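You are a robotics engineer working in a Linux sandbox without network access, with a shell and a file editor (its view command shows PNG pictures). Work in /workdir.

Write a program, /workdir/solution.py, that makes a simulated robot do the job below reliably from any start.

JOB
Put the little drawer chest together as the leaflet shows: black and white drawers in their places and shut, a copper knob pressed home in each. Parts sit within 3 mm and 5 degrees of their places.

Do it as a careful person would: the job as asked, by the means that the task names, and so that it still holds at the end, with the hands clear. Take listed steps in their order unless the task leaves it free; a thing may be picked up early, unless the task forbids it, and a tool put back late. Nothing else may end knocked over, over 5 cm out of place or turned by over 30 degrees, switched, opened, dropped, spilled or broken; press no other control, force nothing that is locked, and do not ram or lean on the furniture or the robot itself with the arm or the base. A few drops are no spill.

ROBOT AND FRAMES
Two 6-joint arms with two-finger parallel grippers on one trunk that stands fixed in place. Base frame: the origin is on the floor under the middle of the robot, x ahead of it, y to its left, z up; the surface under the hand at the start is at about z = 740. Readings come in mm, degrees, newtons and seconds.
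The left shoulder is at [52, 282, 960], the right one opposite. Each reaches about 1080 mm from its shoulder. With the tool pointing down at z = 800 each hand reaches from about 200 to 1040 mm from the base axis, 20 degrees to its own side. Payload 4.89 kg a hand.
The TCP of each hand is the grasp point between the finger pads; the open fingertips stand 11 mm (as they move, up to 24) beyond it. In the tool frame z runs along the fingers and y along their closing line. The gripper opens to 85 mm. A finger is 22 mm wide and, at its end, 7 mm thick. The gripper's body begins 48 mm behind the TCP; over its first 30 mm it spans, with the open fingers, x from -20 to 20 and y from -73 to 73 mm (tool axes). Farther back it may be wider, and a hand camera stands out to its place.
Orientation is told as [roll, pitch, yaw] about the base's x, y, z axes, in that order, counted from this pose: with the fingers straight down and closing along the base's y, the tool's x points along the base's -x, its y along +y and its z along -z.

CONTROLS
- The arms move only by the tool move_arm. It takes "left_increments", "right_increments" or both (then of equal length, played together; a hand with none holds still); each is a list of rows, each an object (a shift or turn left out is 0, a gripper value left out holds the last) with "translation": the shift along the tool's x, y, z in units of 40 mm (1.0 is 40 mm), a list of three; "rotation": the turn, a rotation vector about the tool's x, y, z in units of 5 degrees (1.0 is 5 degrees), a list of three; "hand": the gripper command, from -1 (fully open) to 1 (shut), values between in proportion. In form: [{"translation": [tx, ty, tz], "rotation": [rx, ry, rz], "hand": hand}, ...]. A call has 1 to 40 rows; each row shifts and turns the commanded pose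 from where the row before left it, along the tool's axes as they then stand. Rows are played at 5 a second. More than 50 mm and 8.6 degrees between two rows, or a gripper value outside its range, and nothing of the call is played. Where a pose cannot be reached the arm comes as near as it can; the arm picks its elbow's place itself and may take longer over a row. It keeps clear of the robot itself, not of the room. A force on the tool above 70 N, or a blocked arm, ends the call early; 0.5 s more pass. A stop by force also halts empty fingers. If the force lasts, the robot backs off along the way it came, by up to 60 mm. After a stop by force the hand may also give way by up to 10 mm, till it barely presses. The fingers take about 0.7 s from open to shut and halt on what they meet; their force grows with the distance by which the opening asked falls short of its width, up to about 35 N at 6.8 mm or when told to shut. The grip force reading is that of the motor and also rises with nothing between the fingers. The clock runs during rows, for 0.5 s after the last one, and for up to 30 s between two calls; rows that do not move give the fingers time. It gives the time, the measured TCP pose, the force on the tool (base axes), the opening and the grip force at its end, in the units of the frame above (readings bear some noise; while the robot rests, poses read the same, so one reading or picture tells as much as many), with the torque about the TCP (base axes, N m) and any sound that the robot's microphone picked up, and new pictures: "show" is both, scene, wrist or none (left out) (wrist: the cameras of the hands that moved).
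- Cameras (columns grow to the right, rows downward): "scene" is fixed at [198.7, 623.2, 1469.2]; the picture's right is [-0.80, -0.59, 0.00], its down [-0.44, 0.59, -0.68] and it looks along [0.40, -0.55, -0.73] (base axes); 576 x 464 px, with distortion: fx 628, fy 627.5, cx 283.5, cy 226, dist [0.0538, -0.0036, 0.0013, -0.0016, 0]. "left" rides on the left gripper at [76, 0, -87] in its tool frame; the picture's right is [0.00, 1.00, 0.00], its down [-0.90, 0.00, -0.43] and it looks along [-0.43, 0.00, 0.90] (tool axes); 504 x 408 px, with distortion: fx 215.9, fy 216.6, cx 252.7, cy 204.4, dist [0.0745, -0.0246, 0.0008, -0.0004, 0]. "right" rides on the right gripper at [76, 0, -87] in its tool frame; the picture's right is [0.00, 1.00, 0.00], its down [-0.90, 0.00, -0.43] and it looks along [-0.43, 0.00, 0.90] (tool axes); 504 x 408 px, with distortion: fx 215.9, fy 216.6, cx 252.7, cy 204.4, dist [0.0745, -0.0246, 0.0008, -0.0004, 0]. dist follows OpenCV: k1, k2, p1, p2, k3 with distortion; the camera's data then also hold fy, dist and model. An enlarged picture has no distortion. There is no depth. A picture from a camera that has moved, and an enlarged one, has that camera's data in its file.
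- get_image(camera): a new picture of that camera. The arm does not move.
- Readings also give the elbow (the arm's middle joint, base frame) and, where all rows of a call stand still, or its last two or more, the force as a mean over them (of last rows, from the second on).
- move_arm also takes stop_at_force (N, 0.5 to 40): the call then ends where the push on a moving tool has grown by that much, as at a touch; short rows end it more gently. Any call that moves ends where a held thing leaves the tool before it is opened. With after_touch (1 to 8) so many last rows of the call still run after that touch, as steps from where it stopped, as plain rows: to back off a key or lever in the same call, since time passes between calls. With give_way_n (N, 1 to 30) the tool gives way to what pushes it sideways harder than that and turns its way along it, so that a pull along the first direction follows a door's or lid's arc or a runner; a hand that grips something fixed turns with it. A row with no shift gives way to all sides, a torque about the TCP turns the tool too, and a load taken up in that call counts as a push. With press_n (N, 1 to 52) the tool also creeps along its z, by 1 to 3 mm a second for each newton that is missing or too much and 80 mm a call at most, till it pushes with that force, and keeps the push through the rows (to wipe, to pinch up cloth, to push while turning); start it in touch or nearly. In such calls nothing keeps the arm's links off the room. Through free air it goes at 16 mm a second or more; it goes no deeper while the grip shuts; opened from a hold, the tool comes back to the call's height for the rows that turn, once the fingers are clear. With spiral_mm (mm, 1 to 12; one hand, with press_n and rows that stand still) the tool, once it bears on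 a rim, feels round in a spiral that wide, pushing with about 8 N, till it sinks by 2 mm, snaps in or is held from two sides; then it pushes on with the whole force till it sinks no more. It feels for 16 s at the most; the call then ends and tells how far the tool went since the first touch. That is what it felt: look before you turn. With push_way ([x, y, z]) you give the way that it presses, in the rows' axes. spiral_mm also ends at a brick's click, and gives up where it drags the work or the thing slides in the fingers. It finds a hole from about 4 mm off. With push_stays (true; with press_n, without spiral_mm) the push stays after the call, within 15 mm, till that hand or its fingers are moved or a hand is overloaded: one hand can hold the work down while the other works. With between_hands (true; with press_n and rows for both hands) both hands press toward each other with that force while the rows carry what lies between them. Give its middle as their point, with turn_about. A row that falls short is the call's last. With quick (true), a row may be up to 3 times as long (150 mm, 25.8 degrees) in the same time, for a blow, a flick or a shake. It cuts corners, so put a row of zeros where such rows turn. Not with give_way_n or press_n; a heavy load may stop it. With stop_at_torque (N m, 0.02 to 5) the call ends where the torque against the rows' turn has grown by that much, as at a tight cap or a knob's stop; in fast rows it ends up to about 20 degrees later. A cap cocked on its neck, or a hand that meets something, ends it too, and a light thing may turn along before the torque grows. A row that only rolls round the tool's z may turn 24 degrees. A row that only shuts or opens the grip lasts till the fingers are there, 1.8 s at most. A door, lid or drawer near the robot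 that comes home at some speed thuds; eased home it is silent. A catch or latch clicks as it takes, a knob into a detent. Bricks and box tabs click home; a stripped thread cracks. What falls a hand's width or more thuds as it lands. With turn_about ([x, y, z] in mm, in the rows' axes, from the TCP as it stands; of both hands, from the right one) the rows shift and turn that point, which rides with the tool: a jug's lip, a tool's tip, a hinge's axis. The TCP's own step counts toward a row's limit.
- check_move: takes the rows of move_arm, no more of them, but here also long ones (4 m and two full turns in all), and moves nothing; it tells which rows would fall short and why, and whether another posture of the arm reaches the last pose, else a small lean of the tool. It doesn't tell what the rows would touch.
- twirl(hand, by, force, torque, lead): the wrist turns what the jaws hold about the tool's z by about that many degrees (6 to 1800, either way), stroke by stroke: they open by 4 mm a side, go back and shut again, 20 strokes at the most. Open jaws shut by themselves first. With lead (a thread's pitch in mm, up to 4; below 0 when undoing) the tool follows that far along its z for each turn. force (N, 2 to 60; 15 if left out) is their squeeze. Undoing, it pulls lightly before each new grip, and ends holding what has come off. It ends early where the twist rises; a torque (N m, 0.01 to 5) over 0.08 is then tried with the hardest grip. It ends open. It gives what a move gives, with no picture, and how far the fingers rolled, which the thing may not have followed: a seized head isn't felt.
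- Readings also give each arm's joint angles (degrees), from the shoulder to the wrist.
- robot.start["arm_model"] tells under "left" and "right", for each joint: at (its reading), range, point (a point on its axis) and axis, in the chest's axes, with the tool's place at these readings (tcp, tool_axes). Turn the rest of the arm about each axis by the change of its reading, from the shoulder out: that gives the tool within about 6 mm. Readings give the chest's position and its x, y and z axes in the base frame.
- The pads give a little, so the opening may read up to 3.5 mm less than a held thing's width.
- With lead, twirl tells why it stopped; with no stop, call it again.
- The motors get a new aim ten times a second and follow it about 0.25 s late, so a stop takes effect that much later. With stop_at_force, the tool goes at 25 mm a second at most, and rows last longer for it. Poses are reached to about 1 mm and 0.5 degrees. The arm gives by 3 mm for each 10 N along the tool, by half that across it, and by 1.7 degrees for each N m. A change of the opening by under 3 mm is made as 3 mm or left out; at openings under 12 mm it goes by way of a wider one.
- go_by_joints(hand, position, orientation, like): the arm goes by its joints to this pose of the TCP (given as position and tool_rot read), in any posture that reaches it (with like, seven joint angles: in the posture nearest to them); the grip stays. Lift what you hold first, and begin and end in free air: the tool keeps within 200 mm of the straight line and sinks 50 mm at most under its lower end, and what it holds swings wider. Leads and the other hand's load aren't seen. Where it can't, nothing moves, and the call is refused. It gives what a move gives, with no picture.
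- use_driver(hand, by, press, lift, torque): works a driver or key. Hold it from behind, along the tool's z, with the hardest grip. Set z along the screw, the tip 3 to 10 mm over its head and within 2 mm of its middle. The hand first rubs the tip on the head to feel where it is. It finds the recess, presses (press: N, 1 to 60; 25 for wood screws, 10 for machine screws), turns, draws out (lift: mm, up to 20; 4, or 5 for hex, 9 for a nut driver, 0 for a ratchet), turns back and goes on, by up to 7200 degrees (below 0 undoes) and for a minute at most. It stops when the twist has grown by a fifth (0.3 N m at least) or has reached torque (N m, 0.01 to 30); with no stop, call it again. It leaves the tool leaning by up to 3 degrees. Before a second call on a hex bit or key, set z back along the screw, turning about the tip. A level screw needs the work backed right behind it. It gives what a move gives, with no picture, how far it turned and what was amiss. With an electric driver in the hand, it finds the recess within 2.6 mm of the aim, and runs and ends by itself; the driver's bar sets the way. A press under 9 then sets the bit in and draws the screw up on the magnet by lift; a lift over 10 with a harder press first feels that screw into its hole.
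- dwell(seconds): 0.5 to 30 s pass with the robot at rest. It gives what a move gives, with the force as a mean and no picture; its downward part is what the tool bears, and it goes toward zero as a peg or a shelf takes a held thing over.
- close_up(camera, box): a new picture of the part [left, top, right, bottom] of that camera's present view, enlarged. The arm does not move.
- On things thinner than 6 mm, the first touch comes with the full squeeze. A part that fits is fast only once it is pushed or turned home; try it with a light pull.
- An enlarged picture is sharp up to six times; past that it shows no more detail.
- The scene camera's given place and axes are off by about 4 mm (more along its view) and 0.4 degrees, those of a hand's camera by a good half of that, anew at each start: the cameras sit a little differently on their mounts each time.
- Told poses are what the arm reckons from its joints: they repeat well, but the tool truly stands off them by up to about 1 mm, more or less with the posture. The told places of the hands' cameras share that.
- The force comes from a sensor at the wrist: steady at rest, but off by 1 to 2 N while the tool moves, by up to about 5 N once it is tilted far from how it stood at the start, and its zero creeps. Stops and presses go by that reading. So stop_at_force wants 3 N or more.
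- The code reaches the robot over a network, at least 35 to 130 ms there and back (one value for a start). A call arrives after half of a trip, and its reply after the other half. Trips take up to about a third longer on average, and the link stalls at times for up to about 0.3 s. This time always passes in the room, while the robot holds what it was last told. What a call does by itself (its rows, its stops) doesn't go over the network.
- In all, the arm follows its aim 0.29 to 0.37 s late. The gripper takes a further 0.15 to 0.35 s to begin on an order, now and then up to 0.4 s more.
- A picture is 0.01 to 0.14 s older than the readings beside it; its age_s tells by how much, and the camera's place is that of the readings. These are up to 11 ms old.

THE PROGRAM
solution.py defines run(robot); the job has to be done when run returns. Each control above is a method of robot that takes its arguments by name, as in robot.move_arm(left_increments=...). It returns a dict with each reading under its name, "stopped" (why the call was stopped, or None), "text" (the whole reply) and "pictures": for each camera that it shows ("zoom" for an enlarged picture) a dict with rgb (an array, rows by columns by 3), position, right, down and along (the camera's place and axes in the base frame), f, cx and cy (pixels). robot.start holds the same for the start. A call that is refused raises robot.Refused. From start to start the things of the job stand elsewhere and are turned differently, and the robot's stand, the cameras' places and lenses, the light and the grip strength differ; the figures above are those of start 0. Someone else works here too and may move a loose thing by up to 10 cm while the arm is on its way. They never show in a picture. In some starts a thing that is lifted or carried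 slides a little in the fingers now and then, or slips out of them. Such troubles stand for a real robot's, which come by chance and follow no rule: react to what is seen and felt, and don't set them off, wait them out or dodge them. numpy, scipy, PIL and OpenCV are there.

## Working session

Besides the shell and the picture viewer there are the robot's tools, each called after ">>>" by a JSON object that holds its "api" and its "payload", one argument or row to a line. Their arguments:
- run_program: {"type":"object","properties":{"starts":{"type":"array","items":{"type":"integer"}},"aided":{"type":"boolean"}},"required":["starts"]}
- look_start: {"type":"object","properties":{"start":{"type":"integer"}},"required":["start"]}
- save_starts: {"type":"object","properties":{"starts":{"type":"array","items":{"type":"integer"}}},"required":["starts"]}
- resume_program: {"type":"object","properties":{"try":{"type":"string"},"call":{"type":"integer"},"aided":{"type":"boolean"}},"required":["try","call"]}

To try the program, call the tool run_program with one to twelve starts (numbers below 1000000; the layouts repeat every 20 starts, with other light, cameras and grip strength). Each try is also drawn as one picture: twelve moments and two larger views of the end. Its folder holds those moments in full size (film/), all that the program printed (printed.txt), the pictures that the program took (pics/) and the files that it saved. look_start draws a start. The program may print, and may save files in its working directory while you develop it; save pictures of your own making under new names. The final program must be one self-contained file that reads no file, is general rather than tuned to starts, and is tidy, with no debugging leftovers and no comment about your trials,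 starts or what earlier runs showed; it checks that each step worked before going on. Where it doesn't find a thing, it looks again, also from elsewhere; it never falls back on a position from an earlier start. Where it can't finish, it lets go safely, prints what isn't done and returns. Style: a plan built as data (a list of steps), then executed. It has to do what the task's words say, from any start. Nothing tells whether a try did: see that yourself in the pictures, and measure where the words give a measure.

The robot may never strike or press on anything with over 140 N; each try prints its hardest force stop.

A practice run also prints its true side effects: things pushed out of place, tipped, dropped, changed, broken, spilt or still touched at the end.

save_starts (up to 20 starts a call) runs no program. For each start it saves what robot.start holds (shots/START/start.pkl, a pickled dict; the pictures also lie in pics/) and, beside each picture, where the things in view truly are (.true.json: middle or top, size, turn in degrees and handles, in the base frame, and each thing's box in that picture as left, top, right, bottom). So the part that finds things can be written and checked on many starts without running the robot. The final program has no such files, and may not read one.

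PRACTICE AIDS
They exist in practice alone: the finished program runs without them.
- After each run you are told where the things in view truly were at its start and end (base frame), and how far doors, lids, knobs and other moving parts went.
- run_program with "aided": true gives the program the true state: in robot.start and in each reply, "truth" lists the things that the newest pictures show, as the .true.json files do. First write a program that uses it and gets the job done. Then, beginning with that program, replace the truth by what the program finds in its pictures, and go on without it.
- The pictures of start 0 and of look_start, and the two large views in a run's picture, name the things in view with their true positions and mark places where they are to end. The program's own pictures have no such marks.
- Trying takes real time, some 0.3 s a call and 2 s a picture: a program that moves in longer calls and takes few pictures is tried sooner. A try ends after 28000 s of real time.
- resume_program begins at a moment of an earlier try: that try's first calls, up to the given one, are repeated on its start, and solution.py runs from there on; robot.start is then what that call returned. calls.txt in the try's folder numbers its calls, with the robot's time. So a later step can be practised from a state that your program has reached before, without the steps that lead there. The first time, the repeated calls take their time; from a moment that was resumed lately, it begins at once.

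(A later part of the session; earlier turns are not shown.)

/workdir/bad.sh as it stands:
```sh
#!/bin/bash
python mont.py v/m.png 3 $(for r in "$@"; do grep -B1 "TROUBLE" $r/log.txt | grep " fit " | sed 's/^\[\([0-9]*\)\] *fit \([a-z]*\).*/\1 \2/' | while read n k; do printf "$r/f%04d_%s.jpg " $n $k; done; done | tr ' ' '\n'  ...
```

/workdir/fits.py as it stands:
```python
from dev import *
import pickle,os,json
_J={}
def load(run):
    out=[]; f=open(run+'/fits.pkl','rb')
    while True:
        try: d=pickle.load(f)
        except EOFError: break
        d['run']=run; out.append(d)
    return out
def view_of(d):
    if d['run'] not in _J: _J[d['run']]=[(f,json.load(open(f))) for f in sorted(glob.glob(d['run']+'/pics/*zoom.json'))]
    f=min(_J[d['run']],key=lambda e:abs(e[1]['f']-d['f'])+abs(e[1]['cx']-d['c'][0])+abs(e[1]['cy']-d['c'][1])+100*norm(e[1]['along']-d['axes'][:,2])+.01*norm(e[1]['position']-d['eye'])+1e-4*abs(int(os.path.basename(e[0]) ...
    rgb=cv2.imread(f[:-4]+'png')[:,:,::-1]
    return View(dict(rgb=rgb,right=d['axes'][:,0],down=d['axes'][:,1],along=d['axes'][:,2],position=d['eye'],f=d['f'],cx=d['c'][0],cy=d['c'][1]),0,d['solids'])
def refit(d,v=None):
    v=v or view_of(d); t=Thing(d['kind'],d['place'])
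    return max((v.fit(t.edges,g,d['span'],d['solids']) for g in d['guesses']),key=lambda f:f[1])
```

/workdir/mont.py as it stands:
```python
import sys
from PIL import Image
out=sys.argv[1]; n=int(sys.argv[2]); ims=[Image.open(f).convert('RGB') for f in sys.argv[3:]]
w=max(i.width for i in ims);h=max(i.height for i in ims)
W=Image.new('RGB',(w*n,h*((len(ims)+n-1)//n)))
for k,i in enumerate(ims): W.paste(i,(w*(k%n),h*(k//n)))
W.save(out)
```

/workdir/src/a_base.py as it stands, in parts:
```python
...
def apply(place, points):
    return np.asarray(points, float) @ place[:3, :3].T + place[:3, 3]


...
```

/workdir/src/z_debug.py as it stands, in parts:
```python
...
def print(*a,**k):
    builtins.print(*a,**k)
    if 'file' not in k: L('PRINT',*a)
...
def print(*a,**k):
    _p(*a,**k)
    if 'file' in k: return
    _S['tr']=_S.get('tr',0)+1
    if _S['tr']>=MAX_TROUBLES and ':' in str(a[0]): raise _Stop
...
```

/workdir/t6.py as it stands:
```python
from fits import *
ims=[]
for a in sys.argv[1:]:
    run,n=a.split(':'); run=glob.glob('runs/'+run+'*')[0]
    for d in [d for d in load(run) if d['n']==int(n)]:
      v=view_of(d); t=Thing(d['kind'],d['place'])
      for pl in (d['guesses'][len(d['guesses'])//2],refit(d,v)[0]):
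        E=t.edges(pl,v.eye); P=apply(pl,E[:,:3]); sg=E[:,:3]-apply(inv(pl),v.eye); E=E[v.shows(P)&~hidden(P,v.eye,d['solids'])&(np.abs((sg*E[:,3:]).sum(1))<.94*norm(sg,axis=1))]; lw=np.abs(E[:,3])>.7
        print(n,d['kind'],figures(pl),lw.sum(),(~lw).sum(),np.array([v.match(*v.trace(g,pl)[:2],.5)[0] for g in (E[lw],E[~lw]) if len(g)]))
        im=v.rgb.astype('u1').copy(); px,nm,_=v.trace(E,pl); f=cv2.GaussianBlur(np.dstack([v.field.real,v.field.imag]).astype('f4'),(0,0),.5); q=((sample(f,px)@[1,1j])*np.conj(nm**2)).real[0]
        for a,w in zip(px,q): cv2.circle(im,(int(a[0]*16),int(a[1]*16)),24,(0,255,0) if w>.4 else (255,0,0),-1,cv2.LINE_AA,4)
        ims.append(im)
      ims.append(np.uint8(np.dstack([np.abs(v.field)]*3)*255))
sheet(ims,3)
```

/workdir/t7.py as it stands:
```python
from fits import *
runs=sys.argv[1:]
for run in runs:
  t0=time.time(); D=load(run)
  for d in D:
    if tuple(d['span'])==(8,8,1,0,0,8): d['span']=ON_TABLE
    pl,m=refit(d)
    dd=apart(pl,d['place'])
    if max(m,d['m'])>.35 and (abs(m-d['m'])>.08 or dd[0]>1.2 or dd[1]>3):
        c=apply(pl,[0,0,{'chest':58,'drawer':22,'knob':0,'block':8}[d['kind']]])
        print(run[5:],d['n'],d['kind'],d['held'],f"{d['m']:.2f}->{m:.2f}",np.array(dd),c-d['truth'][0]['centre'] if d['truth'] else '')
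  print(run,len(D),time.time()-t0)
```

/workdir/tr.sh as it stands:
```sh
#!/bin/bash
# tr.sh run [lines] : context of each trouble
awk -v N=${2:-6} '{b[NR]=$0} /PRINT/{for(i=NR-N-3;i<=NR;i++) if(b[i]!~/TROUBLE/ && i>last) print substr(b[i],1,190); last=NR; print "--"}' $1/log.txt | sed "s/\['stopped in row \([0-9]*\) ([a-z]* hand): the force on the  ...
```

>>> {"api": "run_program", "payload": {
  "starts": [1,2,3,4],
  "aided": true
}}

```text
start 1: the program ran to its end; ended at 657 s after 349 calls; force stops 0; side effects: dc knob3 is still touched; picture: runs/019_start1/film.png
truly, at the start (base frame, mm): chest frame middle [554.0, 46.0, 798.0], turned 58.0 degrees; black mini drawer middle [438.0, 297.0, 762.0], turned -52.0 degrees; white mini drawer middle [609.0, 215.0, 762.0], turned -112.0 degrees; white mini drawer middle [525.0, -106.0, 762.0], turned -96.0 degrees; black mini drawer middle [474.0, -227.0, 762.0], turned -97.0 degrees; copper knob middle [747.0, 150.0, 750.0], turned 143.0 degrees; copper knob middle [543.0, -321.0, 750.0], turned -179.0 degrees; copper knob middle [715.0, -22.0, 750.0], turned -83.0 degrees; copper knob middle [748.0, -131.0, 750.0], turned -173.0 degrees; steel ball middle [702.0, -501.0, 762.0], turned 90.0 degrees; steel ball middle [748.0, -501.0, 762.0], turned 90.0 degrees; steel ball middle [702.0, -547.0, 762.0], turned 90.0 degrees; knob block middle [690.0, -200.0, 748.0], turned -90.0 degrees; steel ball middle [748.0, -547.0, 762.0], turned 90.0 degrees; steel ball middle [702.0, -593.0, 762.0], turned 90.0 degrees; ball cage middle [560.0, -560.0, 752.0], turned -80.0 degrees
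truly, at the end (base frame, mm): chest frame middle [572.0, 49.0, 798.0], turned -92.0 degrees; black mini drawer middle [568.0, 81.0, 782.0], turned -92.0 degrees; white mini drawer middle [568.0, 80.0, 828.0], turned -92.0 degrees; white mini drawer middle [566.0, 19.0, 782.0], turned -92.0 degrees; black mini drawer middle [567.0, 18.0, 828.0], turned -92.0 degrees; copper knob middle [747.0, 150.0, 750.0], turned 143.0 degrees; copper knob middle [497.0, 83.0, 781.0], turned 88.0 degrees; copper knob middle [748.0, -131.0, 750.0], turned -173.0 degrees; drawer chest leaflet middle [894.0, 31.0, 873.0], turned -90.0 degrees; knob block middle [690.0, -200.0, 748.0], turned -90.0 degrees
put in the top left drawer: the drawer has slid in the fingers
shut the top left drawer: the chest is not where it was expected
shut the top right drawer: the chest is not where it was expected
put in the bottom left knob: the chest is not where it was expected
DEBUG STOP

start 2: the program ran to its end; ended at 274 s after 137 calls; force stops 0; side effects: none; picture: runs/019_start2/film.png
truly, at the start (base frame, mm): chest frame middle [679.0, 195.0, 798.0], turned 158.0 degrees; black mini drawer middle [534.0, 479.0, 762.0], turned -119.0 degrees; white mini drawer middle [679.0, 342.0, 762.0], turned -90.0 degrees; white mini drawer middle [617.0, 41.0, 762.0], turned -107.0 degrees; black mini drawer middle [618.0, -84.0, 762.0], turned -133.0 degrees; copper knob middle [534.0, 119.0, 750.0], turned 70.0 degrees; copper knob middle [497.0, 234.0, 750.0], turned 54.0 degrees; copper knob middle [768.0, 76.0, 750.0], turned -150.0 degrees; copper knob middle [809.0, 198.0, 750.0], turned 98.0 degrees
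truly, at the end (base frame, mm): chest frame middle [679.0, 195.0, 798.0], turned 158.0 degrees; black mini drawer middle [534.0, 479.0, 762.0], turned -119.0 degrees; white mini drawer middle [679.0, 342.0, 762.0], turned -90.0 degrees; white mini drawer middle [617.0, 41.0, 762.0], turned -107.0 degrees; black mini drawer middle [618.0, -84.0, 762.0], turned -133.0 degrees; copper knob middle [534.0, 119.0, 750.0], turned 70.0 degrees; copper knob middle [497.0, 234.0, 750.0], turned 54.0 degrees; copper knob middle [809.0, 198.0, 750.0], turned 98.0 degrees; knob block middle [740.0, -50.0, 748.0], turned -90.0 degrees; drawer chest leaflet middle [941.0, 179.0, 873.0], turned -92.0 degrees; turntable base middle [620.0, -660.0, 778.0], turned -90.0 degrees
find the chest's front: the chest is not where it was expected
find the chest's front: the chest is not where it was expected
find the chest's front: the chest is not where it was expected
find the chest's front: the chest is not where it was expected
DEBUG STOP

start 3: the program ran to its end; ended at 480 s after 243 calls; force stops 0; side effects: none; picture: runs/019_start3/film.png
truly, at the start (base frame, mm): chest frame middle [655.0, 74.0, 798.0], turned 20.0 degrees; black mini drawer middle [597.0, 336.0, 762.0], turned -59.0 degrees; white mini drawer middle [669.0, 227.0, 762.0], turned -89.0 degrees; white mini drawer middle [508.0, -9.0, 762.0], turned -85.0 degrees; black mini drawer middle [627.0, -195.0, 762.0], turned -103.0 degrees; copper knob middle [671.0, -414.0, 750.0], turned -38.0 degrees; copper knob middle [540.0, -141.0, 750.0], turned -132.0 degrees; copper knob middle [802.0, -59.0, 750.0], turned 157.0 degrees; copper knob middle [449.0, -129.0, 750.0], turned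 15.0 degrees; knob block middle [740.0, -200.0, 748.0], turned -90.0 degrees
truly, at the end (base frame, mm): chest frame middle [615.0, 109.0, 798.0], turned -91.0 degrees; black mini drawer middle [611.0, 139.0, 782.0], turned -91.0 degrees; white mini drawer middle [669.0, 227.0, 762.0], turned -89.0 degrees; white mini drawer middle [610.0, 78.0, 782.0], turned -91.0 degrees; black mini drawer middle [627.0, -195.0, 762.0], turned -103.0 degrees; copper knob middle [671.0, -414.0, 750.0], turned -38.0 degrees; copper knob middle [540.0, -141.0, 750.0], turned -132.0 degrees; copper knob middle [802.0, -59.0, 750.0], turned 157.0 degrees; copper knob middle [449.0, -129.0, 750.0], turned 15.0 degrees; ball cage middle [610.0, -560.0, 752.0], turned -80.0 degrees; knob block middle [740.0, -200.0, 748.0], turned -90.0 degrees
put in the top left drawer: no hand can move the drawer
put in the top left drawer: no free way for the left arm
put in the top left drawer: no free way for the left arm
put in the top left drawer: no free way for the left arm
DEBUG STOP

start 4: the program ran to its end; ended at 723 s after 384 calls; force stops 0; side effects: dc knob4 is still touched; picture: runs/019_start4/film.png
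truly, at the start (base frame, mm): chest frame middle [746.0, 135.0, 798.0], turned 96.0 degrees; black mini drawer middle [664.0, 290.0, 762.0], turned -99.0 degrees; white mini drawer middle [537.0, 136.0, 762.0], turned -73.0 degrees; white mini drawer middle [505.0, -30.0, 762.0], turned -58.0 degrees; black mini drawer middle [500.0, -142.0, 762.0], turned -108.0 degrees; copper knob middle [654.0, -220.0, 750.0], turned -50.0 degrees; copper knob middle [660.0, -139.0, 750.0], turned -38.0 degrees; copper knob middle [613.0, -304.0, 750.0], turned -153.0 degrees; copper knob middle [597.0, -86.0, 750.0], turned -8.0 degrees; knob block middle [740.0, -200.0, 748.0], turned -90.0 degrees; steel ball middle [752.0, -501.0, 762.0], turned 90.0 degrees; steel ball middle [798.0, -501.0, 762.0], turned 90.0 degrees; steel ball middle [752.0, -547.0, 762.0], turned 90.0 degrees; ball cage middle [610.0, -560.0, 752.0], turned -80.0 degrees; steel ball middle [798.0, -547.0, 762.0], turned 90.0 degrees; drawer chest leaflet middle [935.0, -3.0, 873.0], turned -88.0 degrees
truly, at the end (base frame, mm): chest frame middle [642.0, 129.0, 798.0], turned -89.0 degrees; black mini drawer middle [636.0, 160.0, 782.0], turned -89.0 degrees; white mini drawer middle [637.0, 98.0, 782.0], turned -90.0 degrees; white mini drawer middle [637.0, 159.0, 828.0], turned -89.0 degrees; black mini drawer middle [637.0, 99.0, 828.0], turned -89.0 degrees; copper knob middle [654.0, -220.0, 750.0], turned -50.0 degrees; copper knob middle [660.0, -139.0, 750.0], turned -38.0 degrees; copper knob middle [553.0, 159.0, 784.0], turned 83.0 degrees; knob block middle [740.0, -200.0, 748.0], turned -90.0 degrees; drawer chest leaflet middle [935.0, -3.0, 873.0], turned -88.0 degrees
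shut the top left drawer: the chest is not where it was expected
shut the top right drawer: the chest is not where it was expected
put in the bottom left knob: the chest is not where it was expected
put in the bottom left knob: the chest is not where it was expected
DEBUG STOP
```

```bash
cd /workdir; ./tr.sh runs/019_start1 7; ./tr.sh runs/019_start2 2 | head -7; ./tr.sh runs/019_start4 6 | tail -18; ./bad.sh runs/019_start1 runs/019_start4 runs/019_start2
```

```text
[135] state [(np.float64(0.4), None, False), (np.float64(0.6), None, False)]
[135] insert_drawer top left t 234.9
[140] fit chest 0.84 [568.8 50.2 740.6 -0. -0. -0.5] d [-0.6 -0.3 0.6 -0. -0.1] err [-0.2 0.2 0.6]
[140] pick_up left drawer[609. 216.] [-21.4 0. 32.1 0. -25. 0. ] t 251.8
[143] fit drawer 0.82 [608.8 215.5 741.3 0. -0. -21.9] d [ 0.3 -0.2 1.3 -0. 0.1] err [-0.2 0.5 1.3]
[145] mv l {'stop_at_force': 7} [588.8 223. 773.2] [ 0. -25.1 -22.1] F [-1.3 -0.3 -0.4] gap 74.4 []
[146] fit drawer 0.72 [608.7 215.4 741.1 0. -0. -21.9] d [-0.1 -0.1 1.1 -0. -0. ] err [-0.3 0.4 1.1]
[149] fit drawer HELD 0.65 [608.7 214.9 753.2 0. 0. -21.8] d [ 0.3 0.3 -0.1 0. 0.1] err [ 0.7 -0.1 1.2]
[151] fit drawer HELD 0.79 [455.6 82. 795.3 0.2 -0.2 -0.5] d [ 2.4 -0.1 -11.4 -0.2 -0.1] err [ 0.5 -0. 0.3]
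[151] PRINT put in the top left drawer: the drawer has slid in the fingers
--
[214] fit drawer HELD 0.68 [495.2 82.2 807.6 0.3 0.3 -0.3] d [-0.1 0. -0. 0.1 0.1] err [0.3 0. 0.6]
[215] mv l {'stop_at_force': 7} [497.3 81.7 839.1] [ -0.1 -25.4 -0.4] F [-1.5 0.6 2.1] gap 56.9 []
[216] fit chest 0.81 [568.1 51.4 741. 0. 0. -0.9] d [-1.2 1.1 0.7 0. -0.2] err [-0.9 1.4 1. ]
[217] fit drawer HELD 0.62 [518.9 81.7 806.9 0. 0.1 -0.7] d [-0. -0. -0.3 0.2 0. ] err [0.9 0.7 0.9]
[219] shut_drawer top left t 394.4
[222] fit chest 0.84 [569.6 49.8 740.8 -0. -0. -2.1] d [ 1.5 -1.6 0.8 -0. -1.2] err [ 0.6 -0.2 0.8]
[223] fit drawer 0.90 [518.9 81.4 805.2 -0. -0.4 -1.5] d [-2.1 -1.3 -1. -0.4 0.6] err [ 0.8 0.4 -0.8]
[225] mv l {'stop_at_force': 8} [500.7 83. 852.3] [ 0. -28.1 -2.1] F [-2.5 0.5 -1.1] gap 0.0 []
[227] fit chest 0.40 [572. 50.1 740.4 -0. -0. -1.3] d [ 2.4 0.4 0.4 -0. 0.8] err [0. 1.1 0.4]
[227] PRINT shut the top left drawer: the chest is not where it was expected
--
[279] fit drawer HELD 0.62 [498.5 21.2 806.7 0. 0.2 -1. ] d [-0.1 0. -0. -0. -0. ] err [0.6 0.2 0.7]
[280] mv r {'stop_at_force': 7} [498.6 20.6 839.8] [ -0.1 -25.4 -2. ] F [-0.4 0.2 1.4] gap 56.4 []
[281] fit chest 0.72 [572.6 50.1 739.8 0. -0. -1.4] d [-0. 0.3 -0.5 -0. 0.3] err [ 0.6 1.1 -0.2]
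[282] fit drawer HELD 0.60 [519.3 20.2 806.4 0.1 0.2 -2. ] d [-0.1 0. 0.1 0.1 0. ] err [0.3 0.1 0.4]
[284] shut_drawer top right t 521.5
[287] fit chest 0.78 [571.6 48.8 740.4 -0. -0. -3.5] d [-1. -1.4 0.4 -0. -2.1] err [-0.4 -0.2 0.4]
[288] fit drawer 0.79 [518.3 19.8 805.3 -0.1 -0.2 -2.8] d [ 1.2 -1.2 -0.6 -0.2 0.7] err [ 0.3 -0.2 -0.7]
[290] mv r {'stop_at_force': 8} [499.4 22.2 851.8] [ -0.1 -27.9 -3.8] F [-1.3 0.3 1.6] gap 0.0 []
[292] fit chest 0.38 [572.3 49.7 740. -0. -0. -2.2] d [ 0.7 1. 0. -0. 1.4] err [0.3 0.7 0. ]
[292] PRINT shut the top right drawer: the chest is not where it was expected
--
[339] fit chest 0.60 [571.1 50.9 742.6 0. 0. -4.9] d [-0.7 0.7 2.6 0. -3.3] err [-0.9 1.9 2.6]
[340] fit drawer 0.44 [571.1 81.2 761.8 0. -0.2 -4.5] d [ 2.1 -0.8 -0.3 -0.2 0.4] err [3. 0.2 1.8]
[340] place_backstop bottom left t 639.8
[342] mv l {'stop_at_force': 7} [651.8 75.5 797.9] [ 0.1 15.2 -4.9] F [0.2 2. 0.8] gap 40.8 []
[343] fit chest 0.93 [572.9 49.6 741.8 -0. 0. -5.4] d [ 1.8 -1.1 1.8 0. -0.5] err [0.9 0.6 1.8]
[345] fit chest 0.81 [573. 49.8 740. -0. 0. -3.1] d [ 0.1 0.2 -0. 0. 2.3] err [ 1. 0.8 -0. ]
[346] fit drawer 0.77 [569.4 80.5 759.9 -0. 0.3 -2.8] d [-2.6 -0.6 0.4 0.3 0.3] err [ 1.5 -0.5 -0.1]
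[347] fit knob HELD 0.55 [490.3 84.5 779.6 0.1 0.3 -1.5] d [ 0.9 0.2 -0.7 0. -0. ] err [ 1.3 0.5 -0.4]
[349] fit chest 0.29 [561.3 57.7 736.9 -0. -0. -7.2] d [-12.1 7.2 -3.1 -0. -4.1] err [-10.7 8.7 -3.1]
[349] PRINT put in the bottom left knob: the chest is not where it was expected
--
[24] fit drawer 0.72 [616.9 -82.6 740.1 0. 0. -43.1] d err [-1.1 1.4 0.1]
[35] scene [('drawer', 'white', [678.0, 343.0, -0.0]), ('drawer', 'black', [534.0, 480.0, -29.0]), ('knob', '', [495.0, 235.0, 53.0]), ('knob', '', [532.0, 120.0, 69.0]), ('knob', '', [766
[35] find_front t 61.4
[38] fit chest 0.43 [678.7 195. 740. -0. 0. 68.1] d [ 0.2 -1.1 0. 0. 0. ] err [-0.3 -0. 0. ]
[38] PRINT find the chest's front: the chest is not where it was expected
--
[57] fit drawer 0.72 [616.9 -82.4 739.9 0. 0. -43.1] d err [-1.1 1.6 -0.1]
[315] pick_up right knob[596. -86.] [-16. 0. 18.7 0. -20. 0. ] t 583.9
[318] fit knob 0.83 [597.3 -85.4 750.4 0. -0. -8.1] d [ 1.7 0.8 0.4 -0. 0.4] err [0.3 0.6 0.4]
[320] mv r {'stop_at_force': 7} [582.1 -83.4 769.1] [ -0.2 -19.9 -8.1] F [-1.1 0.2 0.4] gap 40.6 []
[321] fit knob 0.87 [597.2 -85.4 750.4 0. 0. -8.1] d [-0.1 0. 0.4 0. 0. ] err [0.2 0.6 0.4]
[324] fit knob HELD 0.81 [597.1 -85.1 761.3 0.2 0.3 -8.1] d [-0. 0.4 -0.3 0.3 0.1] err [ 1.1 -0.1 0.3]
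[327] fit chest 0.00 [641.5 129.5 740. 0. 0. 0.4] d [0. 0. 0. 0. 0.] err [-0.5 0.5 0. ]
[327] PRINT put in the bottom left knob: the chest is not where it was expected
--
[371] fit chest 0.83 [641.5 129.4 740.8 0. -0. 0.5] d [-0.1 -0. 0.8 -0. 0.4] err [-0.5 0.4 0.8]
[372] fit drawer 0.92 [636.2 160.2 760.7 -0. 0.8 0.7] d [ 0.1 -0.1 0.4 0.8 0.1] err [0.5 0.2 0.7]
[372] pick_up right knob[553. 261.] [-16. 0. 18.7 0. -20. 0. ] t 703.5
[375] fit knob 0.82 [555. 262.4 750.1 0. -0. -0.1] d [ 2.5 1.1 0.1 -0. 0.1] err [1. 0.4 0.1]
[377] mv r {'stop_at_force': 7} [539.1 262.1 769.1] [ 0.3 -20.1 0. ] F [-1.1 -0.8 0.7] gap 40.6 []
[378] fit knob 0.88 [554.7 262. 750.2 -0. 0. -0. ] d [-0.3 -0.4 0.2 0. 0.1] err [0.7 0. 0.2]
[381] fit knob HELD 0.62 [558.7 262.5 759.9 0.3 -1.3 0.1] d [ 4.1 0.4 -1.7 -1.3 0.1] err [ 4.7 0.5 -2.1]
[384] fit chest 0.00 [641.5 129.4 740. 0. 0. 0.5] d [-0. 0. 0. 0. 0.] err [-0.5 0.4 0. ]
[384] PRINT put in the bottom left knob: the chest is not where it was expected
--
```

View /workdir/v/m.png

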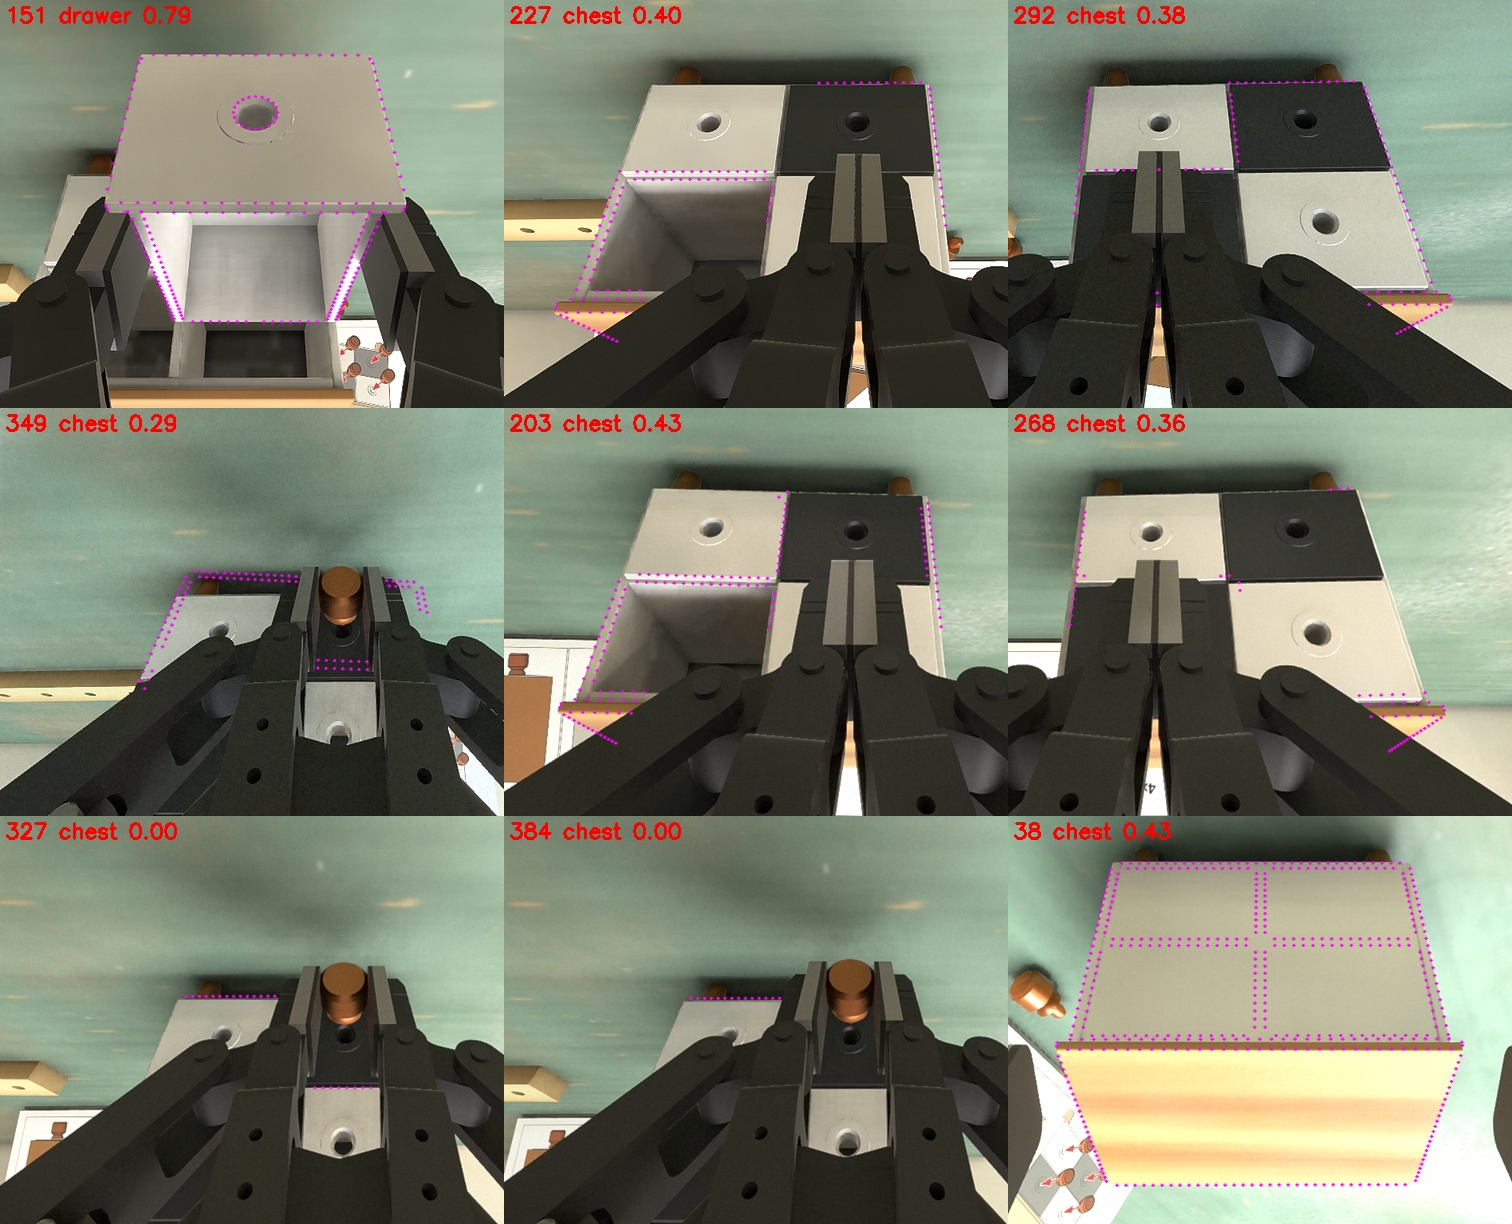

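```bash
cd /workdir && sed -i "s/d\['guesses'\]\[len(d\['guesses'\])\/\/2\]/d['guesses'][0 if d['held'] else len(d['guesses'])\/\/2]/" t6.py && python t6.py 019_start4:381 019_start1:347; cat > stat.py.txt <<'E'
E
rm stat.py.txt; cat > fstat.py <<'E'
from fits import *
import collections
G=collections.defaultdict(list)
for run in sys.argv[1:]:
  for d in load(run):
    if not d['truth'] or d['kind']=='block': continue
    c=apply(d['place'],[0,0,{'chest':58,'drawer':22,'knob':0}[d['kind']]]); e=c-d['truth'][0]['centre']
    if norm(e)<12 and d['m']>.3: G[d['kind'],'held' if d['held'] else tuple(d['span'])].append((d['m'],*e,f"{run[5:]}:{d['n']}"))
for k,v in sorted(G.items(),key=str):
    a=np.array([x[:4] for x in v]); w=norm(a[:,1:],axis=1).argsort()[::-1][:2]
    print(k,len(a),'m',np.percentile(a[:,0],[0,10,50]),'mean',a[:,1:].mean(0),'sd',a[:,1:].std(0),'worst',[(v[i][4],round(norm(a[i,1:]),1).item()) for i in w],'low',v[a[:,0].argmin()][4])
E
python fstat.py runs/019*
```

```text
381 knob [554.57 262.02 761.52   0.28  -0.     0.1 ] 14 103 [0.92 0.41]
381 knob [558.66 262.47 759.86   0.28  -1.28   0.15] 28 108 [0.97 0.62]
347 knob [489.34  84.37 780.31   0.1    0.25  -1.42] 28 106 [0.46 0.73]
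347 knob [490.29  84.51 779.63   0.1    0.26  -1.46] 28 106 [0.55 0.78]
('chest', (3, 3, 1.01, 0, 0, 1)) 20 m [0.72 0.76 0.84] mean [0.52 0.29 0.33] sd [0.65 0.68 0.69] worst [('019_start1:123', 2.7), ('019_start3:143', 1.9)] low 019_start1:281
('chest', (8, 8, 3, 0, 0, 8)) 90 m [0.36 0.48 0.81] mean [0.46 0.35 0.08] sd [1.32 0.84 0.84] worst [('019_start4:145', 7.2), ('019_start4:268', 5.5)] low 019_start4:268
('chest', (9, 9, 2, 0, 0, 7)) 16 m [0.74 0.88 0.93] mean [-0.82  0.18 -0.38] sd [0.64 0.35 0.87] worst [('019_start2:50', 2.3), ('019_start2:116', 2.3)] low 019_start1:243
('drawer', 'held') 56 m [0.51 0.62 0.72] mean [0.4  0.15 0.64] sd [0.45 0.39 0.61] worst [('019_start3:135', 2.2), ('019_start3:137', 2.2)] low 019_start3:89
('drawer', (5, 1.01, 1.01, 0.3, 0.7, 0.7)) 31 m [0.44 0.71 0.88] mean [-0.12  0.22 -0.49] sd [1.85 0.87 1.04] worst [('019_start4:264', 4.5), ('019_start3:109', 4.4)] low 019_start1:340
('drawer', (8, 8, 3, 0, 0, 8)) 26 m [0.67 0.72 0.81] mean [-0.04  0.18  0.82] sd [0.5  0.43 0.57] worst [('019_start3:127', 2.3), ('019_start3:130', 2.0)] low 019_start1:107
('drawer', (9, 9, 2, 0, 0, 7)) 38 m [0.61 0.71 0.81] mean [-0.96  0.7   0.38] sd [0.57 0.62 0.73] worst [('019_start2:109', 2.2), ('019_start2:89', 2.1)] low 019_start4:11
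('knob', 'held') 6 m [0.55 0.59 0.71] mean [ 1.67  0.03 -0.19] sd [1.35 0.45 0.91] worst [('019_start4:381', 5.1), ('019_start1:336', 1.6)] low 019_start1:347
('knob', (10, 10, 1, 0, 0, 18)) 64 m [0.57 0.59 0.69] mean [-0.73  0.47 -0.23] sd [1.54 0.86 0.1 ] worst [('019_start3:234', 4.1), ('019_start3:29', 4.1)] low 019_start3:205
('knob', (8, 8, 3, 0, 0, 8)) 7 m [0.8  0.81 0.83] mean [1.04 0.36 0.17] sd [0.83 0.21 0.22] worst [('019_start1:333', 2.4), ('019_start1:330', 2.3)] low 019_start1:330
```

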